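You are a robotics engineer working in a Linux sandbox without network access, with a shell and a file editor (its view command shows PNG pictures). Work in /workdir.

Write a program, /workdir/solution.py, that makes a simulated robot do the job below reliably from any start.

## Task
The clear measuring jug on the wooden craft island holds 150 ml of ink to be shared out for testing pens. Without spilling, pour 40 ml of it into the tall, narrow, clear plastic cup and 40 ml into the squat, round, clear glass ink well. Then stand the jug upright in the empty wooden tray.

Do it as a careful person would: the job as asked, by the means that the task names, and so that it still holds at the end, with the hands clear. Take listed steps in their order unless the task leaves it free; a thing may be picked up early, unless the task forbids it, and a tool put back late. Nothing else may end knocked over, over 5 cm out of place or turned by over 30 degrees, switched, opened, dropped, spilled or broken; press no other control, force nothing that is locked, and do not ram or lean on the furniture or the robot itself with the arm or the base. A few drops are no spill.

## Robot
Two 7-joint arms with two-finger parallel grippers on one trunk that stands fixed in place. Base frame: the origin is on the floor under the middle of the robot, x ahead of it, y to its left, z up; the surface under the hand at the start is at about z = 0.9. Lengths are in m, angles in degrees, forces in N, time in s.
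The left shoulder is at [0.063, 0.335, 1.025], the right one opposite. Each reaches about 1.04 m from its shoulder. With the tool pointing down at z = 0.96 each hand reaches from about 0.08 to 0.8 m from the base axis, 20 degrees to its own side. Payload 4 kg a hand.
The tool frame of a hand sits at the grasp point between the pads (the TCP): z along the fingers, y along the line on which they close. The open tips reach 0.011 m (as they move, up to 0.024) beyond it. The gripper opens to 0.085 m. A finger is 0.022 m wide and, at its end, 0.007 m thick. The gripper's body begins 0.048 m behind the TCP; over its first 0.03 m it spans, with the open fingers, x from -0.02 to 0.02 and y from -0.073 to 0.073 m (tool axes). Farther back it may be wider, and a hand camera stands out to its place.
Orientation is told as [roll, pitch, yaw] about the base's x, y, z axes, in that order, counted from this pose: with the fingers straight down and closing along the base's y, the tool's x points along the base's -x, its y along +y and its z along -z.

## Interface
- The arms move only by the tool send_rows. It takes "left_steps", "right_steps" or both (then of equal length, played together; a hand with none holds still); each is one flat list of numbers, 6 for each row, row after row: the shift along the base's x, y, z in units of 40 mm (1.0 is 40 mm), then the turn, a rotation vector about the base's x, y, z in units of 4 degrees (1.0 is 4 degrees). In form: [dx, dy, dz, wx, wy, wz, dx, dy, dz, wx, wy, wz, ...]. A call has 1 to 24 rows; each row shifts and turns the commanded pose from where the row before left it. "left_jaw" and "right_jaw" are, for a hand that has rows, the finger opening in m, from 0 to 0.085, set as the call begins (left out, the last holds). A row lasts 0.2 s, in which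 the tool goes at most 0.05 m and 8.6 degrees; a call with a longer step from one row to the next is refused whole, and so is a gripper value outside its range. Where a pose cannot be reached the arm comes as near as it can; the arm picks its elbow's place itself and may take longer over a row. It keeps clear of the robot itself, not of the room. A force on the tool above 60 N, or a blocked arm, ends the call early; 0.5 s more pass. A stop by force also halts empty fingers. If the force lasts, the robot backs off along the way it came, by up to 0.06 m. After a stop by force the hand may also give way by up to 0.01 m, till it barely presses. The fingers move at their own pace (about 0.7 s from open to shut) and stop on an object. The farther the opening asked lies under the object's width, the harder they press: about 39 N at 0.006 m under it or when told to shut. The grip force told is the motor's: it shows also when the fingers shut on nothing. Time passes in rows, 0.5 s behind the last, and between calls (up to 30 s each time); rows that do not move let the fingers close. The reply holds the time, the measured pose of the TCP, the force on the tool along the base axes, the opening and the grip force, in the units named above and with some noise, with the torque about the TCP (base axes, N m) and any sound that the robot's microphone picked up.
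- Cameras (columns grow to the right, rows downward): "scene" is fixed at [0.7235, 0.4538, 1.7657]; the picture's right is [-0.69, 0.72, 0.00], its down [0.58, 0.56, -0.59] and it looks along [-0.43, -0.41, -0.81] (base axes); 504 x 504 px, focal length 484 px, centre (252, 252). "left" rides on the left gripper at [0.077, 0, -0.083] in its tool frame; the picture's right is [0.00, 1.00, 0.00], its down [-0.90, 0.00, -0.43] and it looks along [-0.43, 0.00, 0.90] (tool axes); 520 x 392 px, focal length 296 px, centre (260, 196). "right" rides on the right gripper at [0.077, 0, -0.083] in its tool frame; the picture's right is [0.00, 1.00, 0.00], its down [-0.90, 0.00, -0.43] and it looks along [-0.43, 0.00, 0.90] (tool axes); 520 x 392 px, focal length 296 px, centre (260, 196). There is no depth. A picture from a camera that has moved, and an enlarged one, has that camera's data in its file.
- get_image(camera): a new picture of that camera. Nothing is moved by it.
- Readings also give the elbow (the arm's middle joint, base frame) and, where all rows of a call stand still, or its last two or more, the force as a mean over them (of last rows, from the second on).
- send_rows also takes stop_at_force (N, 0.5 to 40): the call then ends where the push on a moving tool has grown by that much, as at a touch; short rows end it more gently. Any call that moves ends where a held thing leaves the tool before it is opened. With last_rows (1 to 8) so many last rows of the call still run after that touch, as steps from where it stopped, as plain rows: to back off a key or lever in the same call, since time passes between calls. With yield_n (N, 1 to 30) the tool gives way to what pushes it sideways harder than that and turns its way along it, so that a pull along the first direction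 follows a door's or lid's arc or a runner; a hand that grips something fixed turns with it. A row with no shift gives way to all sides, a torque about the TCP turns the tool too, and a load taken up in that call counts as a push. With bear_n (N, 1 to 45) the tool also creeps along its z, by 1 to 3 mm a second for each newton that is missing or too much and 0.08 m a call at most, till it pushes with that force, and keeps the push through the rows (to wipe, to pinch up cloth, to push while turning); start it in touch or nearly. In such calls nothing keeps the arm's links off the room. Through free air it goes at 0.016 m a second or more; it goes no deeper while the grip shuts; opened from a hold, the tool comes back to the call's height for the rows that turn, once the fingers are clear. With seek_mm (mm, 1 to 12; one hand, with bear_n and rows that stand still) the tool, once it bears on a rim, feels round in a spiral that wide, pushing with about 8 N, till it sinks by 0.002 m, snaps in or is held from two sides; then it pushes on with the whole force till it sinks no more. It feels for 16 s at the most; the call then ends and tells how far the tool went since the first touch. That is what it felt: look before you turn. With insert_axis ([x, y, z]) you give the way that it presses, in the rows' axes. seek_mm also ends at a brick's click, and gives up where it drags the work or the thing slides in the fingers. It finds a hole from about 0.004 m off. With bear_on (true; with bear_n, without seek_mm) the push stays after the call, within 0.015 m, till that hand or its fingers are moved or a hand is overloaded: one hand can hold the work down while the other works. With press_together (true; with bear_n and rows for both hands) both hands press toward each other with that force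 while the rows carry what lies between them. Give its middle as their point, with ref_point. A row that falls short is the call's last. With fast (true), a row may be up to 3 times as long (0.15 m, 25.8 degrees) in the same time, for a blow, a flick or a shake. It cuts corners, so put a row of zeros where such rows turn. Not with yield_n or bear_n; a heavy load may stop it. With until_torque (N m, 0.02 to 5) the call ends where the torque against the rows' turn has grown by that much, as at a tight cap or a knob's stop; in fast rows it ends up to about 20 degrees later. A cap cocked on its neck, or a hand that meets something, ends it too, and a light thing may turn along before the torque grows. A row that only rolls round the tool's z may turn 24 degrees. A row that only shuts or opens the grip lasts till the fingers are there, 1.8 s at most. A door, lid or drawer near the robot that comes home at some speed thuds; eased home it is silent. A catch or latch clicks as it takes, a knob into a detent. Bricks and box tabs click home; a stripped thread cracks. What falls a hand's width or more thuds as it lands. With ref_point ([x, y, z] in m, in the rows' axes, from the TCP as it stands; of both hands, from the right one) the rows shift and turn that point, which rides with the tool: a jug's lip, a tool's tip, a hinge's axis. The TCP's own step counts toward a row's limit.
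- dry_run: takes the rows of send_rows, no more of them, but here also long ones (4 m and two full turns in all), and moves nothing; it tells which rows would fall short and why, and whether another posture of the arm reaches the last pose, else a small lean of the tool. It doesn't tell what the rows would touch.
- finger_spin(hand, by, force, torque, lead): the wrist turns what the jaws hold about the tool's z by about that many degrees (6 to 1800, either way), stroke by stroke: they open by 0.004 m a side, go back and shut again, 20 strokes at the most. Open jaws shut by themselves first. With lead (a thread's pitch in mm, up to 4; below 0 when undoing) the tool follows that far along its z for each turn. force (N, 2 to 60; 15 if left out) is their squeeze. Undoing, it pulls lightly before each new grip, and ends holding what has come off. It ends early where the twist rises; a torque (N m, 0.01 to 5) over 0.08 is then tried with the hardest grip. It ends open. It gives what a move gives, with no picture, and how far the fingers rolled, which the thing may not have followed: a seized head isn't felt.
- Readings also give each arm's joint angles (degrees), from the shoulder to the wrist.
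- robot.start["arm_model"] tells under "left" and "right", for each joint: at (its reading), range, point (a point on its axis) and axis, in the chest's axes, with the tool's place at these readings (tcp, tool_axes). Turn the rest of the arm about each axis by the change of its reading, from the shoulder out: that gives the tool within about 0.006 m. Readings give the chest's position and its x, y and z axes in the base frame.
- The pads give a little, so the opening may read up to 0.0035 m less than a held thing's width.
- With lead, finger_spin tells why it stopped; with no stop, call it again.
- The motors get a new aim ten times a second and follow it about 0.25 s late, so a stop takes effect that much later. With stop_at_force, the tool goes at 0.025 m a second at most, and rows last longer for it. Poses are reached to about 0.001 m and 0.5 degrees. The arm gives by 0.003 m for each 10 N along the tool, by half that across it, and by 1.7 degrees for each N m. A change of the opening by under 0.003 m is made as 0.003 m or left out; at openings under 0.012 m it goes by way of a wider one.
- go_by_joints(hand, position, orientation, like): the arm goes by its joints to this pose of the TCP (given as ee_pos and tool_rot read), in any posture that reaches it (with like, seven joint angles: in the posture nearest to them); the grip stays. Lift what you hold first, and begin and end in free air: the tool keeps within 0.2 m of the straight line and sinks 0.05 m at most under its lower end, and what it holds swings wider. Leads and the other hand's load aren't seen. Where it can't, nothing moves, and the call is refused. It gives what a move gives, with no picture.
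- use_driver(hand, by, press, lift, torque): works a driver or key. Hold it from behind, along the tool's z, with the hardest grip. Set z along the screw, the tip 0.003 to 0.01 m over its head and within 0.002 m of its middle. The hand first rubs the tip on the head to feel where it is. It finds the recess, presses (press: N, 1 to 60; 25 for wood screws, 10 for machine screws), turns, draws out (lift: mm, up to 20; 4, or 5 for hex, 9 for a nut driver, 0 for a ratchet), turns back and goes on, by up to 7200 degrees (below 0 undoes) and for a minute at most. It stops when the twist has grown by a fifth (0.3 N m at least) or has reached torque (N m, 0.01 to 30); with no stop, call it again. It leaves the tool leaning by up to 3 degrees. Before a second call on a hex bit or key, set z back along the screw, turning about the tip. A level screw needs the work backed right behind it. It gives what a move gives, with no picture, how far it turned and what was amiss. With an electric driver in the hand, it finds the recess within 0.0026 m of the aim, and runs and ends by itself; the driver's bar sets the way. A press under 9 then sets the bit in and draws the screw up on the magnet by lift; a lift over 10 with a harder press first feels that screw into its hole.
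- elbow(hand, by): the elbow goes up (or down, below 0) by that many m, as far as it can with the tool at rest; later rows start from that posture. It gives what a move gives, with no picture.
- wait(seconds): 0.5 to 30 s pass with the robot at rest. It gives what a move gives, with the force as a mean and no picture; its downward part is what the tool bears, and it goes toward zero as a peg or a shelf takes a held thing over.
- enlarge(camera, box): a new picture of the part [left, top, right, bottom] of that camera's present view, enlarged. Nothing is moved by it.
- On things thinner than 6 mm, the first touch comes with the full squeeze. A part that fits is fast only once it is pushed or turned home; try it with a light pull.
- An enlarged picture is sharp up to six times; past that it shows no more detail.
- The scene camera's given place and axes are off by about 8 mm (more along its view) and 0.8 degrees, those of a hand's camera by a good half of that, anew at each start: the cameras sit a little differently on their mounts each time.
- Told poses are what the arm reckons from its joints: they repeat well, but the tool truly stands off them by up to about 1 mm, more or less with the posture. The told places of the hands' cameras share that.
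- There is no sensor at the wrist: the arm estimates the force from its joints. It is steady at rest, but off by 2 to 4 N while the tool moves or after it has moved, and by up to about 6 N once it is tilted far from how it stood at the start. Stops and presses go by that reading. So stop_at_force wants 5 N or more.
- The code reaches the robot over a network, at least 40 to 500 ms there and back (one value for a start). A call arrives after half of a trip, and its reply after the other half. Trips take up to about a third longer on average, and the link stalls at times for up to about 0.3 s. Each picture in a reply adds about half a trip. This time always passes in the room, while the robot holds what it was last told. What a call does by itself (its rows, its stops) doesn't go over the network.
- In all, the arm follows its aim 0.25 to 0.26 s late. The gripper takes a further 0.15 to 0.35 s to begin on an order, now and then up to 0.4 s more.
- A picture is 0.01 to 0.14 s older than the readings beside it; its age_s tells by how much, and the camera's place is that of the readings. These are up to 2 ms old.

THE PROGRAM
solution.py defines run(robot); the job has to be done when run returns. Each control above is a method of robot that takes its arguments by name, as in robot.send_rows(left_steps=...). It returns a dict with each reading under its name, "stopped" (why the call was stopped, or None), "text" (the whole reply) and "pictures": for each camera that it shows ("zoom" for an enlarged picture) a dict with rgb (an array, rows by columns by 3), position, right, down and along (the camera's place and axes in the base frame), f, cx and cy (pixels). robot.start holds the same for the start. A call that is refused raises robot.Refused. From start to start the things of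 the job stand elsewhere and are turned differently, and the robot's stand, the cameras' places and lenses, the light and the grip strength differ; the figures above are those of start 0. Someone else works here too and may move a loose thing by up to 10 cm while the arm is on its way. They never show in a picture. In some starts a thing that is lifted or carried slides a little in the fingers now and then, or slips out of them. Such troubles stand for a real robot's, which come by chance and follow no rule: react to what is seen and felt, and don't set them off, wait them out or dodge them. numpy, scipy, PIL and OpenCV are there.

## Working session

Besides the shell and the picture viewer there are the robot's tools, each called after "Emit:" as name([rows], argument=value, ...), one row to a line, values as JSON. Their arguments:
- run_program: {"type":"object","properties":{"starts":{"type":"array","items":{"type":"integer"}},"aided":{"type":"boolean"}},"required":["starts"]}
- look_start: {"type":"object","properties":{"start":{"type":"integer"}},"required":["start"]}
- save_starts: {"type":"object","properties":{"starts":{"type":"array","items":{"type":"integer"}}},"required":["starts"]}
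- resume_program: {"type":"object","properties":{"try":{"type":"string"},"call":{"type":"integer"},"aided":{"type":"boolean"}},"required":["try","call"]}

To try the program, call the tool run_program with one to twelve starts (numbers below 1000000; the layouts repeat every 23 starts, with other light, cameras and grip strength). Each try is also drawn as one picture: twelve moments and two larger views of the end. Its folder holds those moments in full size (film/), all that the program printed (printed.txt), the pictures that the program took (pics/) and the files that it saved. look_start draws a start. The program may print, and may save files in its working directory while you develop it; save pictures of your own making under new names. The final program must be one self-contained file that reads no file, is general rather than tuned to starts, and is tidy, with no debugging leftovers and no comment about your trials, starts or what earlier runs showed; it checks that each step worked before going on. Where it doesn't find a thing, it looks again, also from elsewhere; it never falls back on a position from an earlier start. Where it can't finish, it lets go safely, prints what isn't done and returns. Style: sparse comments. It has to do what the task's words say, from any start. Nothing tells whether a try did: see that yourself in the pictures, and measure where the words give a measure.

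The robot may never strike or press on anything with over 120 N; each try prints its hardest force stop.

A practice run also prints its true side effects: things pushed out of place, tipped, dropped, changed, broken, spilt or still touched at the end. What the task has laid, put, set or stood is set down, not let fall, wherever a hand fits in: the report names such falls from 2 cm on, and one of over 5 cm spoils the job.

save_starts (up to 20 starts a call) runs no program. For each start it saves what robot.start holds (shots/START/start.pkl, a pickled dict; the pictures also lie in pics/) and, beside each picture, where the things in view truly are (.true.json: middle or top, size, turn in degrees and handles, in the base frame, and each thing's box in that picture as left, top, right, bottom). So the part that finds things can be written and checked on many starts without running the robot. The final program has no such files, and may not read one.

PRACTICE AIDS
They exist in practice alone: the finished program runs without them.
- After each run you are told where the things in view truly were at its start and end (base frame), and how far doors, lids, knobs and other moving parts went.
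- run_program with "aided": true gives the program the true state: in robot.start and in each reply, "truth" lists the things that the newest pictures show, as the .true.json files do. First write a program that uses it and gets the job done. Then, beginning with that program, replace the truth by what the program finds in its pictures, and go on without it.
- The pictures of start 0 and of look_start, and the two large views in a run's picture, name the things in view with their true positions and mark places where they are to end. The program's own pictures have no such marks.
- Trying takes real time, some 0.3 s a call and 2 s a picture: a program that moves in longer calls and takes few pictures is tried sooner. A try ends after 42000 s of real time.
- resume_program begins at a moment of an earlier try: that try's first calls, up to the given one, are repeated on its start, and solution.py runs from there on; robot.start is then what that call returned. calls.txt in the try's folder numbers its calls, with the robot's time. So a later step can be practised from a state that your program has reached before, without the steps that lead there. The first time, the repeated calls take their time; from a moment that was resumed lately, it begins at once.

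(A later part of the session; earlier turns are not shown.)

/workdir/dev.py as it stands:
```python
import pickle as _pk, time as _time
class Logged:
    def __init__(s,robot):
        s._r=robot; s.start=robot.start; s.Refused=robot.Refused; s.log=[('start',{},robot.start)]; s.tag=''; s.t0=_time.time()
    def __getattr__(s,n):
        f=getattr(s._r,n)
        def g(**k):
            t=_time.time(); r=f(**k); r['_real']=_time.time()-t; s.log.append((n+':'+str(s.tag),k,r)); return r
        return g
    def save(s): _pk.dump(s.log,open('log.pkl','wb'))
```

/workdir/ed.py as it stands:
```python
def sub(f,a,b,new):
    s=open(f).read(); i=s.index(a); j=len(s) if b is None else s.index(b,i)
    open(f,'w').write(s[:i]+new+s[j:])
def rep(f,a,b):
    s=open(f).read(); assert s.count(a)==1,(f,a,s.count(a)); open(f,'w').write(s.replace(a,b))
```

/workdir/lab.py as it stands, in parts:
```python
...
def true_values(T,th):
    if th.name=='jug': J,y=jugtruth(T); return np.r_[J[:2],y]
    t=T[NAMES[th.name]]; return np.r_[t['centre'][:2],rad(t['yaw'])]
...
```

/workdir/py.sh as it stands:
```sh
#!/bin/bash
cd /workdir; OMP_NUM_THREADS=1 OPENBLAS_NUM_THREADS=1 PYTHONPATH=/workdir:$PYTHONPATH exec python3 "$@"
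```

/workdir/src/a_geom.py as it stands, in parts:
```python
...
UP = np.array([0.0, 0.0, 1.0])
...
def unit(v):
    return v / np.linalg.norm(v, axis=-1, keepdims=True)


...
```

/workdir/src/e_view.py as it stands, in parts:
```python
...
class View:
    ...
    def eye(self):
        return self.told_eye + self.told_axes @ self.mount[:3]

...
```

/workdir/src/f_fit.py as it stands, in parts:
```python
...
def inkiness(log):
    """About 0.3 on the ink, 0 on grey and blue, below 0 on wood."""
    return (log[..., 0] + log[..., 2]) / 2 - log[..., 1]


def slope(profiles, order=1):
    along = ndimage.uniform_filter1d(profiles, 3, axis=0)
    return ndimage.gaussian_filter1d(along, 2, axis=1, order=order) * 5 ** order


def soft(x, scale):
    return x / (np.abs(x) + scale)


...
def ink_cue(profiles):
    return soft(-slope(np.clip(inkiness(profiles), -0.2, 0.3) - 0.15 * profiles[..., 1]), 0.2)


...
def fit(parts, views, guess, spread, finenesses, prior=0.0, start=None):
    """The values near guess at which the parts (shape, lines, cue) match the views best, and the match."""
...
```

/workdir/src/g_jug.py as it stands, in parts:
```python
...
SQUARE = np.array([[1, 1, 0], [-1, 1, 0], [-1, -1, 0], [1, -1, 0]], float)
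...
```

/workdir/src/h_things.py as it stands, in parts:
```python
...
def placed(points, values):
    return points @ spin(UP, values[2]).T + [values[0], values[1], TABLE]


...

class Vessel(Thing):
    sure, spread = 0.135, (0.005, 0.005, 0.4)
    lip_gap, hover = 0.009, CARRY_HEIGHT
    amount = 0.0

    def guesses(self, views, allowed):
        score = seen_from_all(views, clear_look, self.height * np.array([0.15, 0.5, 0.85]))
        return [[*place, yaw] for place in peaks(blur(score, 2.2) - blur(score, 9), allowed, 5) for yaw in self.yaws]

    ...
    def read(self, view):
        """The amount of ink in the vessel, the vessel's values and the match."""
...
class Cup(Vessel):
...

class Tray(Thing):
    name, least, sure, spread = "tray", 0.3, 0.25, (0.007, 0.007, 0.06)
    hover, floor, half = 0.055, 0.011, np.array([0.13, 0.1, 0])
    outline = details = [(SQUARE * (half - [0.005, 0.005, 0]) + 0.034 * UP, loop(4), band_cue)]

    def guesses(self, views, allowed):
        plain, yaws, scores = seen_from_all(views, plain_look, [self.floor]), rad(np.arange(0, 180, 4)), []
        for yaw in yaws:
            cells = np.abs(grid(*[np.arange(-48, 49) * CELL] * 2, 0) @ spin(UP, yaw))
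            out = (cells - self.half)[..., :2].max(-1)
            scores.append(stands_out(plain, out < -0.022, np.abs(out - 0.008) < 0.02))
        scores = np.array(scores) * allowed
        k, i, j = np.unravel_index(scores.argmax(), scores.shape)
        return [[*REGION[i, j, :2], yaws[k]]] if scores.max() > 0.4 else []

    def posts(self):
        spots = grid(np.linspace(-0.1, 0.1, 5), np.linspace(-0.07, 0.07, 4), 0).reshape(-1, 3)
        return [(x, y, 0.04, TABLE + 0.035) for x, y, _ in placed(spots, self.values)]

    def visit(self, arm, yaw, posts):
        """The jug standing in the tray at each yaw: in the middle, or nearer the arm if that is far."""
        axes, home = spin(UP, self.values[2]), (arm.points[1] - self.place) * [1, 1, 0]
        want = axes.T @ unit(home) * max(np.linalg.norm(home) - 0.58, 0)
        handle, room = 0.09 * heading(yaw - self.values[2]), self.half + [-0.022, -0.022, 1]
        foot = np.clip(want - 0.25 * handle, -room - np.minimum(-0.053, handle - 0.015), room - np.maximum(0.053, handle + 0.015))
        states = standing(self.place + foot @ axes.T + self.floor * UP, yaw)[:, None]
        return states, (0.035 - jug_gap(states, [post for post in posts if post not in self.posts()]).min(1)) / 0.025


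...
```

View /workdir/tmp/m.png

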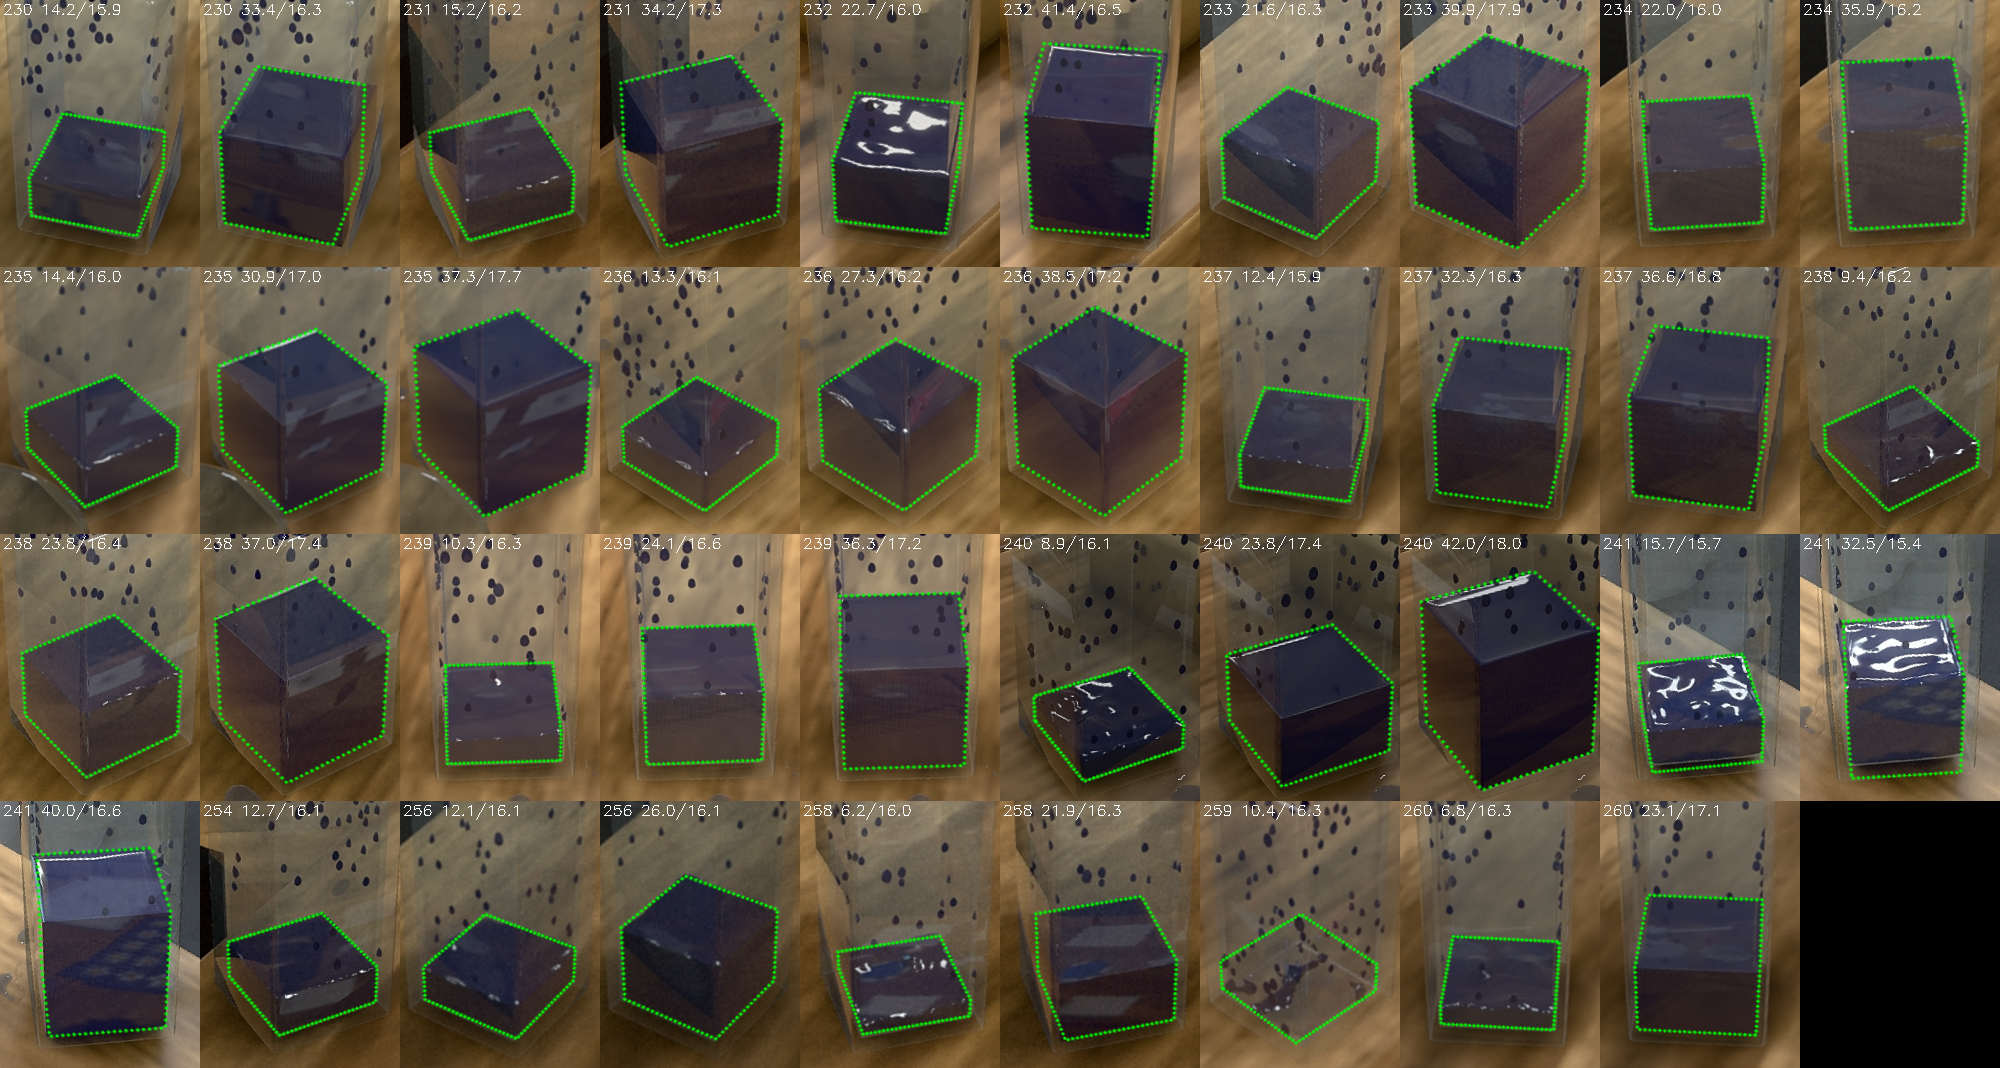

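```bash
cd /workdir && cat > tmp/g10.py <<'E'
exec(open('tmp/g9.py').read().split('def shape')[0])
CALM={('230',1),('231',1),('232',1),('233',1),('235',1),('235',2),('236',2),('237',2),('238',2),('239',2),('240',1),('240',2),('241',2),('258',1),('260',1)}
seen={}
for d in D: seen.setdefault((d['run'],d.get('top',d['now'])),d)
D=list(seen.values()); cnt={}
for d in D: d['k']=cnt.get(d['run'],0); cnt[d['run']]=d['k']+1; d['calm']=(d['run'],d['k']) in CALM
D=[d for d in D if d['run']!='259']
def shape(x): return placed(np.vstack([SQUARE*x[4]+UP*z for z in (.003,.003+x[3])]),x)
det=[(lambda x,c=c: placed(c,x),l,q) for c,l,q in Cup().details]
def one(d):
    v=d['view']; ink=[(shape,None,cue)]; sp=np.array([.0015,.0015,.04,.003,.0005])
    parts=ink*2+[det[0],det[1],det[3]]
    F=[fit(parts,[v],[*d['values'],z,.0169],sp,(.002,.001),.002) for z in np.arange(.003,.06,.006)]
    x,m=fit(parts,[v],max(F,key=lambda i:i[1])[0],sp/2,(.0008,.0005,.0003))
    out=[]
    for w in (.0161,.0173):
        y,mm=fit(ink,[v],[*x[:4],w],[.0003,.0003,.01,.001,1e-6],(.0006,.0004),.01); out+=[y[3]*1e3,mm]
    return x,m,out
if __name__=='__main__':
    with mp.Pool(2) as p: R=p.map(one,D)
    for d,(x,m,o) in sorted(zip(D,R),key=lambda t:t[0]['calm']):
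        v=d['view']; a=unit((x[:2]-v.eye[:2])); e=(x[:2]-true_values(d['truth'],Cup())[:2])*1000
        print(d['run'],d['k'],'calm' if d['calm'] else '    ',d.get('ml') or '  ','%.1f/%.1f m%.2f shift %4.1f | %.1f %.1f  dm %.2f'%(x[3]*1e3,x[4]*1e3,m,e@a,o[0],o[2],o[3]-o[1]))
E
./py.sh tmp/g10.py
```

```text
230 0         11.7/20.1 m0.16 shift  1.6 | 14.2 13.5  dm -0.00
231 0         15.6/16.1 m0.23 shift -0.0 | 15.6 14.4  dm -0.13
232 0         23.1/15.9 m0.22 shift  1.0 | 23.0 22.0  dm -0.18
233 0         22.3/16.1 m0.23 shift  3.5 | 22.2 21.4  dm -0.17
234 0         22.5/15.8 m0.19 shift  3.1 | 22.3 21.5  dm -0.19
234 1         36.2/16.1 m0.18 shift  3.3 | 36.2 35.5  dm -0.19
235 0         15.1/15.8 m0.18 shift  0.1 | 14.7 13.9  dm -0.11
236 0         14.5/15.8 m0.16 shift -0.6 | 14.0 13.2  dm -0.12
236 1         28.3/16.1 m0.18 shift -0.2 | 28.3 27.3  dm -0.14
237 0         12.8/15.9 m0.19 shift  1.1 | 12.6 11.8  dm -0.16
237 1         31.0/17.1 m0.21 shift  0.5 | 31.8 30.9  dm 0.08
238 0         9.5/16.2 m0.20 shift  0.5 | 9.5 8.3  dm -0.09
238 1         24.0/16.3 m0.21 shift  0.6 | 24.3 23.0  dm -0.11
239 0         10.8/16.2 m0.18 shift -1.1 | 10.8 10.0  dm -0.13
239 1         24.6/16.4 m0.19 shift -1.0 | 24.8 24.0  dm -0.11
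240 0         8.6/16.2 m0.23 shift  1.3 | 8.6 7.4  dm -0.10
241 0         14.6/16.1 m0.17 shift -2.1 | 14.8 13.9  dm -0.12
241 1         28.2/16.6 m0.15 shift -0.4 | 28.5 27.7  dm -0.01
254 0      16 13.5/15.9 m0.22 shift  0.5 | 13.2 12.3  dm -0.16
256 0         13.1/15.7 m0.17 shift -0.9 | 12.6 11.9  dm -0.13
256 1      31 26.7/15.9 m0.19 shift -0.8 | 26.6 25.8  dm -0.15
258 0         6.6/15.9 m0.19 shift  1.9 | 6.5 5.4  dm -0.11
260 0         7.3/16.2 m0.20 shift -0.1 | 7.3 6.5  dm -0.12
230 1 calm    31.1/18.0 m0.20 shift  1.4 | 32.2 31.7  dm 0.16
231 1 calm    34.2/17.3 m0.25 shift -0.8 | 35.3 34.2  dm 0.19
232 1 calm    40.6/17.0 m0.22 shift  0.4 | 41.4 40.4  dm 0.09
233 1 calm    39.4/18.0 m0.23 shift  2.4 | 40.6 40.1  dm 0.15
235 1 calm    31.2/17.0 m0.20 shift -0.8 | 32.1 30.9  dm 0.09
235 2 calm    37.8/17.6 m0.20 shift -1.4 | 38.9 38.0  dm 0.15
236 2 calm    38.7/17.2 m0.21 shift -0.3 | 39.6 38.7  dm 0.16
237 2 calm    34.5/17.7 m0.17 shift  0.6 | 35.4 34.8  dm 0.14
238 2 calm    37.3/17.3 m0.23 shift -0.3 | 38.4 37.2  dm 0.19
239 2 calm    36.3/17.3 m0.22 shift -2.1 | 37.2 36.3  dm 0.20
240 1 calm    23.2/17.6 m0.25 shift  0.8 | 24.4 23.4  dm 0.17
240 2 calm    41.8/18.1 m0.20 shift -0.0 | 43.1 42.5  dm 0.10
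241 2 calm    39.1/17.3 m0.22 shift  0.1 | 40.0 39.1  dm 0.15
258 1 calm 22 20.3/17.4 m0.21 shift  1.4 | 21.4 20.4  dm 0.12
260 1 calm 24 23.0/17.0 m0.23 shift -0.9 | 23.7 22.8  dm 0.14
```

```bash
cd /workdir && ./py.sh - <<'E'
from ed import *
rep('src/f_fit.py','''    return soft(-slope(np.clip(inkiness(profiles), -0.2, 0.3) - 0.15 * profiles[..., 1]), 0.2)''','''    glint = np.clip((profiles.min(-1) - 4.9) / 0.3, 0, 1)
    inky = np.clip(inkiness(profiles), -0.2, 0.3) - 0.15 * profiles[..., 1]
    return soft(-slope(inky * (1 - glint) - 0.45 * glint), 0.2)''')
s=open('src/h_things.py').read(); print(s[s.index('class Vessel'):s.index('class Tray')])
E
```

```text
class Vessel(Thing):
    sure, spread = 0.135, (0.005, 0.005, 0.4)
    lip_gap, hover = 0.009, CARRY_HEIGHT
    amount = 0.0

    def guesses(self, views, allowed):
        score = seen_from_all(views, clear_look, self.height * np.array([0.15, 0.5, 0.85]))
        return [[*place, yaw] for place in peaks(blur(score, 2.2) - blur(score, 9), allowed, 5) for yaw in self.yaws]

    def posts(self):
        return [(*self.place[:2], 0.03, TABLE + self.height)]

    @property
    def outline(self):
        return [(np.vstack([self.section * self.foot, self.section * self.rim + self.height * UP]), None, veil_cue)]

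    @property
    def details(self):
        outside = self.outline[0][0]
        inside = self.ink([0, 0, 0, self.height - self.floor]) - TABLE * UP
        rim = (outside + inside)[len(self.section):] / 2
        return [*self.outline, (outside, None, line_cue), (inside, None, veil_cue), (rim, loop(len(rim)), line_cue)]

    def ink(self, values):
        """Corners of the ink in the vessel; values are x, y, yaw and the ink's depth."""
        return placed(np.vstack([self.section * (self.bore + self.taper * depth) + UP * (self.floor + depth)
                                 for depth in (0, values[3])]), values)

    def read(self, view):
        """The amount of ink in the vessel, the vessel's values and the match."""
        parts, spread = [(self.ink, None, ink_cue)], np.array([0.0015, 0.0015, 0.04, 0.003])
        found = [fit(parts, [view], [*self.values, depth], spread, (0.002, 0.001), prior=0.005)
                 for depth in np.arange(0.003, self.height - 0.008, 0.006)]
        values, match = fit(parts, [view], max(found, key=lambda item: item[1])[0], spread / 3, (0.0008, 0.0005))
        depth = max(values[3], 0)
        return 1e6 * self.area * (self.bore + self.taper * depth / 2) ** 2 * depth, values[:3], match

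    def visit(self, arm, yaw, posts):
        """The jug's states while it pours at each yaw, and how near they come to other things."""
        states = pouring(self, yaw[:, None], np.r_[READY_TILT, rad([62, 72, self.last_tilt]), READY_TILT])
        return states, (0.035 - jug_gap(states, [post for post in posts if post not in self.posts()]).min(1)) / 0.025


class Cup(Vessel):
    name, least, yaws = "cup", 0.24, (0, 0.8)
    height, foot, rim, set_back, last_tilt = 0.085, 0.0196, 0.0196, 0.011, 76
    section, area, floor, bore, taper = SQUARE, 4, 0.003, 0.0175, 0


class Well(Vessel):
    name, least, yaws = "ink well", 0.3, (0,)
    height, foot, rim, set_back, last_tilt = 0.045, 0.026, 0.0296, 0.016, 80
    section, area, floor, bore, taper = CIRCLE, np.pi, 0.0035, 0.023, 0.085
```

```bash
cd /workdir && ls && cat build.sh && wc -l src/*.py
```

```text
build.sh
cal0.py
dev.py
devjob.py
ed.py
exp1.py
exp2.py
exp3.py
exp4.py
exp5.py
exp_common.py
explore_lib.py
kin.py
lab.py
meas0.py
mont.py
pics
plan.py
pourlib.py
py.sh
rect.py
runs
shots
solution.py
src
start0
tags.py
things_tmp.py
tmp
tplan.py
trk.py
v1.py
v2.py
vol.py
#!/bin/bash
cd /workdir; cat src/*.py dev.py devjob.py "$@" > solution.py; python3 -c "import ast;ast.parse(open('solution.py').read())" && python3 -m pyflakes solution.py 2>/dev/null | head
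   70 src/a_geom.py
  100 src/b_arm.py
  153 src/c_plan.py
  139 src/d_robot.py
  109 src/e_view.py
  115 src/f_fit.py
  117 src/g_jug.py
  222 src/h_things.py
  379 src/i_job.py
 1404 total
```

```bash
cd /workdir && cat src/a_*.py src/b_*.py src/c_*.py
```

```text
"""Share ink from a jug between a pen cup and an ink well, then stand the jug in the tray.

One hand carries the jug by its handle; the other hand's camera reads the ink level.
Lengths are in m, angles in radians unless a name says otherwise, amounts in ml.
"""
from itertools import islice

import cv2
import numpy as np
from scipy import ndimage
from scipy.optimize import least_squares
from scipy.spatial.transform import Rotation

rad = np.radians
TABLE = 0.9
UP = np.array([0.0, 0.0, 1.0])
TOOL_ZERO = np.diag([-1.0, 1.0, -1.0])
CAMERA_AT = np.array([0.077, 0.0, -0.083])
CAMERA_AXES = np.array([[0, 1, 0], [-0.9029, 0, -0.4299], [-0.4299, 0, 0.9029]]).T

# Jug frame: origin under the middle of its floor, x toward the handle.
LIP = np.array([-0.072, 0.0, 0.141])
GRIP = np.array([0.0755, 0.0, 0.118])  # one finger inside the wall, the other behind the handle


class Failed(Exception):
    """A step of the job could not be done."""


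def unit(v):
    return v / np.linalg.norm(v, axis=-1, keepdims=True)


def wrap(angle):
    return (angle + np.pi) % (2 * np.pi) - np.pi


def heading(angle):
    angle = np.asarray(angle, float)
    return np.stack([np.cos(angle), np.sin(angle), 0 * angle], -1)


def spin(axis, angle):
    """Rotation matrices about one unit axis for any array of angles."""
    k = np.cross(np.eye(3), axis)
    angle = np.asarray(angle, float)[..., None, None]
    return np.eye(3) + np.sin(angle) * k + (1 - np.cos(angle)) * (k @ k)


def turn_of(R):
    return Rotation.from_matrix(R).as_rotvec()


def apply(R, v):
    return (R @ np.asarray(v)[..., None])[..., 0]


def transpose(R):
    return np.swapaxes(R, -1, -2)


def eased(n):
    t = np.arange(1, n + 1) / n
    return t * t * (3 - 2 * t)


def jug_axes(yaw, tilt):
    return spin(UP, yaw) @ spin([0, -1, 0], tilt)


# ---------------------------------------------------------------- arms

HAND_BALLS = np.array([
    [0, .048, 0, .014], [0, -.048, 0, .014], [0, .055, -.04, .02], [0, -.055, -.04, .02],
    [0, .05, -.07, .025], [0, -.05, -.07, .025], [0, 0, -.085, .04], [0, 0, -.125, .045],
    [0, 0, -.17, .048], [0, 0, -.22, .048], [0, 0, -.27, .05], [0, 0, -.31, .058],
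    [.083, 0, -.097, .033], [.055, .025, -.16, .03], [.055, -.025, -.16, .03]])
ARM_RADII = np.r_[HAND_BALLS[:, 3], np.full(10, 0.06)]


class Arm:
    """Kinematics of one arm; every method takes whole batches of postures."""

    def __init__(self, start, hand):
        model = start["arm_model"][hand]
        chest = np.array(start["chest position"])
        self.rest = rad(model["at"])
        self.low, self.high = rad(model["range"]).T
        self.low[3] = rad(12)  # a straight elbow is as bad as a limit
        self.points = np.array(model["point"]) + chest
        self.axes = unit(np.array(model["axis"]))
        self.tcp = np.array(model["tcp"]) + chest
        self.tool = Rotation.from_matrix(np.array(model["tool_axes"]).T).as_matrix()

    def forward(self, q):
        R, t = np.eye(3), np.zeros(q.shape[:-1] + (3,))
        points, axes = [], []
        for i in range(7):
            points.append(R @ self.points[i] + t)
            R = R @ spin(self.axes[i], q[..., i] - self.rest[i])
            axes.append(R @ self.axes[i])
            t = points[-1] - R @ self.points[i]
        return R @ self.tcp + t, R @ self.tool, np.stack(points, -2), np.stack(axes, -2)

    def solve(self, q, p, R, rounds):
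        """Least joint motion toward the poses, as the arm's own controller moves."""
        for k in range(rounds + 1):
            at, axes_now, points, axes = self.forward(q)
            error = np.c_[p - at, 0.3 * turn_of(R @ transpose(axes_now))]
            miss = np.linalg.norm(error, axis=1)
            if k == rounds:
                return q, miss
            error *= np.minimum(1, 0.15 / (miss + 1e-9))[:, None]
            J = np.concatenate([np.cross(axes, at[:, None] - points), 0.3 * axes], 2)
            step = apply(J, np.linalg.solve(transpose(J) @ J + 2e-4 * np.eye(6), error[..., None])[..., 0])
            q = np.clip(q + step / np.maximum(1, np.abs(step).max(1) / 0.4)[:, None], self.low, self.high)

    def slack(self, q):
        return np.minimum(q - self.low, self.high - q).min(-1)

    def postures(self, p, R, also=None):
        """Elbow-up postures for the poses: (index of the pose, posture)."""
        side = self.axes[0, 2]
        wrist = p - 0.31 * R[:, :, 2] - self.points[1]
        seeds = []
        for swivel in (-0.7, 0, 0.7):
            for roll, bend in ((0, 1.2), (1.6, 1.0), (-1.6, 1.0), (1.6, -1.0), (-1.6, -1.0)):
                for twist in (-1.7, 1.7):
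                    seed = np.tile([0, 0.5, swivel, 1.3, roll, bend, twist], (len(p), 1))
                    seed[:, 0] = side * np.arctan2(wrist[:, 1], wrist[:, 0]) + 0.7 * swivel
                    seeds.append(seed)
        if also is not None:
            seeds.append(np.tile(also, (len(p), 1)))
        which = np.tile(np.arange(len(p)), len(seeds))
        q, miss = self.solve(np.concatenate(seeds), p[which], R[which], 22)
        good = (miss < 5e-4) & (self.forward(q)[2][:, 3, 2] > 1.2)
        which, q = which[good], q[good]
        first = np.unique(np.c_[which, np.round(q / 0.6)], axis=0, return_index=True)[1]
        return which[first], q[first]

    def balls(self, q):
        """Middles of the balls (ARM_RADII) that cover the arm."""
        p, R, points, _ = self.forward(q)
        hand = p[..., None, :] + HAND_BALLS[:, :3] @ transpose(R)
        share = np.linspace(0, 1, 6)[:5, None]
        links = [points[..., a, None, :] * (1 - share) + points[..., b, None, :] * share
                 for a, b in ((1, 3), (3, 5))]
        return np.concatenate([hand] + links, -2)


def post_gap(points, posts):
    """Distance of the points from the nearest upright post (x, y, radius, top)."""
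    x, y, z = np.moveaxis(points, -1, 0)
    gap = np.ones(x.shape)
    for px, py, radius, top in posts:
        gap = np.minimum(gap, np.hypot(np.maximum(np.hypot(x - px, y - py) - radius, 0), np.maximum(z - top, 0)))
    return gap


def room_gap(balls, posts):
    """Least gap between an arm and the table, the robot's mast or the posts."""
    gap = np.minimum(balls[..., 2] - TABLE, post_gap(balls, [(0, 0, 0.05, 2.0), *posts]))
    return (gap - ARM_RADII).min(-1)


def ball_gap(a, a_radii, b, b_radii):
    square = (a * a).sum(-1)[..., None] + (b * b).sum(-1) - 2 * a @ b.T
    return (np.sqrt(np.maximum(square, 0)) - a_radii[:, None] - b_radii).min((-1, -2))


# ---------------------------------------------------------------- planning
# A jug state is [x, y, z, yaw, tilt], with x, y, z the place of its lip.

READY_TILT = rad(50)
CARRY_HEIGHT = 0.11
CARRY_STYLES = np.array([[0, 0], [0.12, 0], [0.06, 1]])
LIFT = np.eye(5)[2]
RING = heading(np.arange(12) * np.pi / 6)
JUG_SKIN = np.concatenate([RING * (0.05 + 0.066 * z) + UP * z for z in np.linspace(0, 0.145, 5)]
                          + [[LIP, [0.1, 0, 0.03], [0.1, 0, 0.08]]])
JUG_BALLS = np.array([[0, 0, 0.03], [0, 0, 0.075], [0, 0, 0.12]])
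JUG_RADII = np.array([0.06, 0.06, 0.07])


class Hold:
    """The tool's pose in the jug's frame (one, or a batch)."""

    def __init__(self, p, R):
        self.p, self.R = p, R

    def __getitem__(self, index):
        return Hold(self.p[index], self.R[index])

    def tool(self, state):
        axes = jug_axes(state[..., 3], state[..., 4])
        return state[..., :3] + apply(axes, self.p - LIP), axes @ self.R


HOLDS = Hold(np.array([GRIP, GRIP]), TOOL_ZERO @ spin(UP, [np.pi / 2, -np.pi / 2]))


def jug_points(state, points):
    return state[..., None, :3] + (points - LIP) @ transpose(jug_axes(state[..., 3], state[..., 4]))


def standing(foot, yaw):
    yaw = np.asarray(yaw, float)[..., None]
    return np.concatenate([foot + apply(jug_axes(yaw[..., 0], 0), LIP), yaw, 0 * yaw], -1)


def pouring(vessel, yaw, tilt):
    """The lip just over the vessel's mouth, no lower than the jug's foot allows."""
    yaw, tilt = np.broadcast_arrays(np.asarray(yaw, float), np.asarray(tilt, float))
    lip = vessel.place + vessel.set_back * heading(yaw)
    foot = 0.010 + LIP[2] * np.cos(tilt) - 0.022 * np.sin(tilt)
    lip[..., 2] = TABLE + np.maximum(foot, vessel.height + vessel.lip_gap + 0.06 * np.maximum(rad(64) - tilt, 0))
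    return np.concatenate([lip, yaw[..., None], tilt[..., None]], -1)


def smooth(x):
    x = np.clip(x, 0, 1)
    return x * x * (3 - 2 * x)


def raised(states, height):
    """The states lifted until the whole jug is that high above the table."""
    lowest = jug_points(states, JUG_SKIN[:12])[..., 2].min(-1)
    return states + np.maximum(TABLE + height - lowest, 0)[..., None] * LIFT


def carry(arm, hold, a, b, hover, style, count):
    """Paths (batch, step, state) from a up and over to above b.

    A style tells how far the wrist bows toward the shoulder and whether the jug rides upright."""
    def wrist(state):
        p, R = hold.tool(state)
        return p - 0.31 * R[..., 2]

    share = np.linspace(0, 1, count + 1)[1:, None, None]
    top_a, top_b, over = raised(a, CARRY_HEIGHT), raised(b, hover), smooth((share - 0.15) / 0.85)
    pull, upright = style.T[:, :, None]
    path = top_a * (1 - over) + top_b * over
    path[..., 4:] *= 1 - upright * smooth(np.minimum(share - 0.1, 1 - share) / 0.35)
    path = raised(path - LIFT, (CARRY_HEIGHT + (hover - CARRY_HEIGHT) * smooth(1.6 * over - 0.6))[..., 0])
    goal = wrist(top_a) * (1 - over) + wrist(top_b) * over
    goal += pull * 4 * over * (1 - over) * unit((arm.points[1] - goal) * [1, 1, 0])
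    path[..., :2] += (goal - wrist(path))[..., :2]
    return np.swapaxes(path + (a - top_a) * (1 - smooth(share / 0.25)), 0, 1)


def jug_gap(states, posts):
    return post_gap(jug_points(states, JUG_SKIN), posts).min(-1)


def strain(arm, q, posts):
    """Above 0 near a joint limit or an obstacle; above 1 too near."""
    return np.maximum((rad(16) - arm.slack(q)) / rad(11), (0.035 - room_gap(arm.balls(q), posts)) / 0.025)


def follow(arm, q, hold, path, posts):
    """Run jug paths through the arm; gives the postures (batch, step, joint) and the worst strain."""
    postures, worst = [], np.zeros(len(q))
    for k in range(path.shape[1]):
        before = q
        q, miss = arm.solve(q, *hold.tool(path[:, k]), 3)
        worst = np.maximum.reduce([worst, strain(arm, q, posts), miss / 0.002 - 0.3,
                                   np.abs(q - before).max(1) / 0.6 - 0.5])
        postures.append(q)
    return np.stack(postures, 1), worst


class Leg:
    """One carry: its start posture and hold, its path and postures, and how many goals lie open from it."""

    def __init__(self, q, hold, start, end, style, path, postures):
        self.q, self.hold, self.start, self.end, self.style = q, hold, start, end, style
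        self.path, self.postures = path, postures
        self.reach, self.cost = 0, np.inf


def plan(arm, q, hold, state, goals, posts):
    """Beam search through the goals from a batch of starts; gives the first legs, the best first."""
    legs, origin, cost = [], None, np.maximum(strain(arm, q, posts), 0) * 2
    for depth, goal in enumerate(goals):
        turns = rad(np.arange(-240, 241, 20 if depth else 10))
        i, turn, style = (g.ravel() for g in np.meshgrid(range(len(q)), turns, range(len(CARRY_STYLES))))
        visit, fault = goal.visit(arm, state[i, 3] + turn, posts)
        p, R = hold[i].tool(visit[:, 0])
        keep = (fault < 1) & (np.linalg.norm(p - 0.31 * R[..., 2] - arm.points[1], axis=1) < 0.735)
        if not keep.any():
            break
        i, turn, style, visit, fault = i[keep], turn[keep], CARRY_STYLES[style[keep]], visit[keep], fault[keep]
        path = carry(arm, hold[i], state[i], visit[:, 0], goal.hover, style, 16)
        fault = np.maximum(fault, (0.02 - jug_gap(path[:, 3:], posts).min(1)) / 0.006)
        path = np.concatenate([path, visit], 1)
        postures, worst = follow(arm, q[i], hold[i], path, posts)
        worst = np.maximum(worst, fault)
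        total = cost[i] + 2 * worst + 0.25 * np.abs(turn) + style @ [1, 0.3]
        order = np.argsort(total)
        order = order[worst[order] < 1]
        kind = np.c_[np.round(visit[:, 0, 3] / 0.3), np.round(postures[:, -1, 6] / 1.5), hold[i].R[:, 0, 1]]
        best = order[np.sort(np.unique(kind[order], axis=0, return_index=True)[1])][:28]
        if not len(best):
            break
        if depth == 0:
            legs = [Leg(q[i[k]], hold[i[k]], state[i[k]], visit[k, 0], style[k], path[k], postures[k]) for k in best]
        origin = origin[i[best]] if depth else np.arange(len(best))
        q, hold, state, cost = postures[best, -1], hold[i[best]], visit[best, -1], total[best]
        for k, c in reversed(list(zip(origin, cost))):
            legs[k].reach, legs[k].cost = depth + 1, c
    return sorted(legs, key=lambda leg: (-leg.reach, leg.cost))


def plan_grasp(arm, foot, yaw, goals, posts):
    start = standing(foot, yaw)
    which, q = arm.postures(*HOLDS.tool(start))
    if not len(q):
        return []
    worst = follow(arm, q, HOLDS[which], np.tile(start + 0.07 * LIFT, (len(q), 1, 1)), posts)[1]
    keep = np.flatnonzero((worst < 1) & (strain(arm, q, posts) < 1))
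    if not len(keep):
        return []
    return plan(arm, q[keep], HOLDS[which[keep]], np.tile(start, (len(keep), 1)), goals, posts)
```

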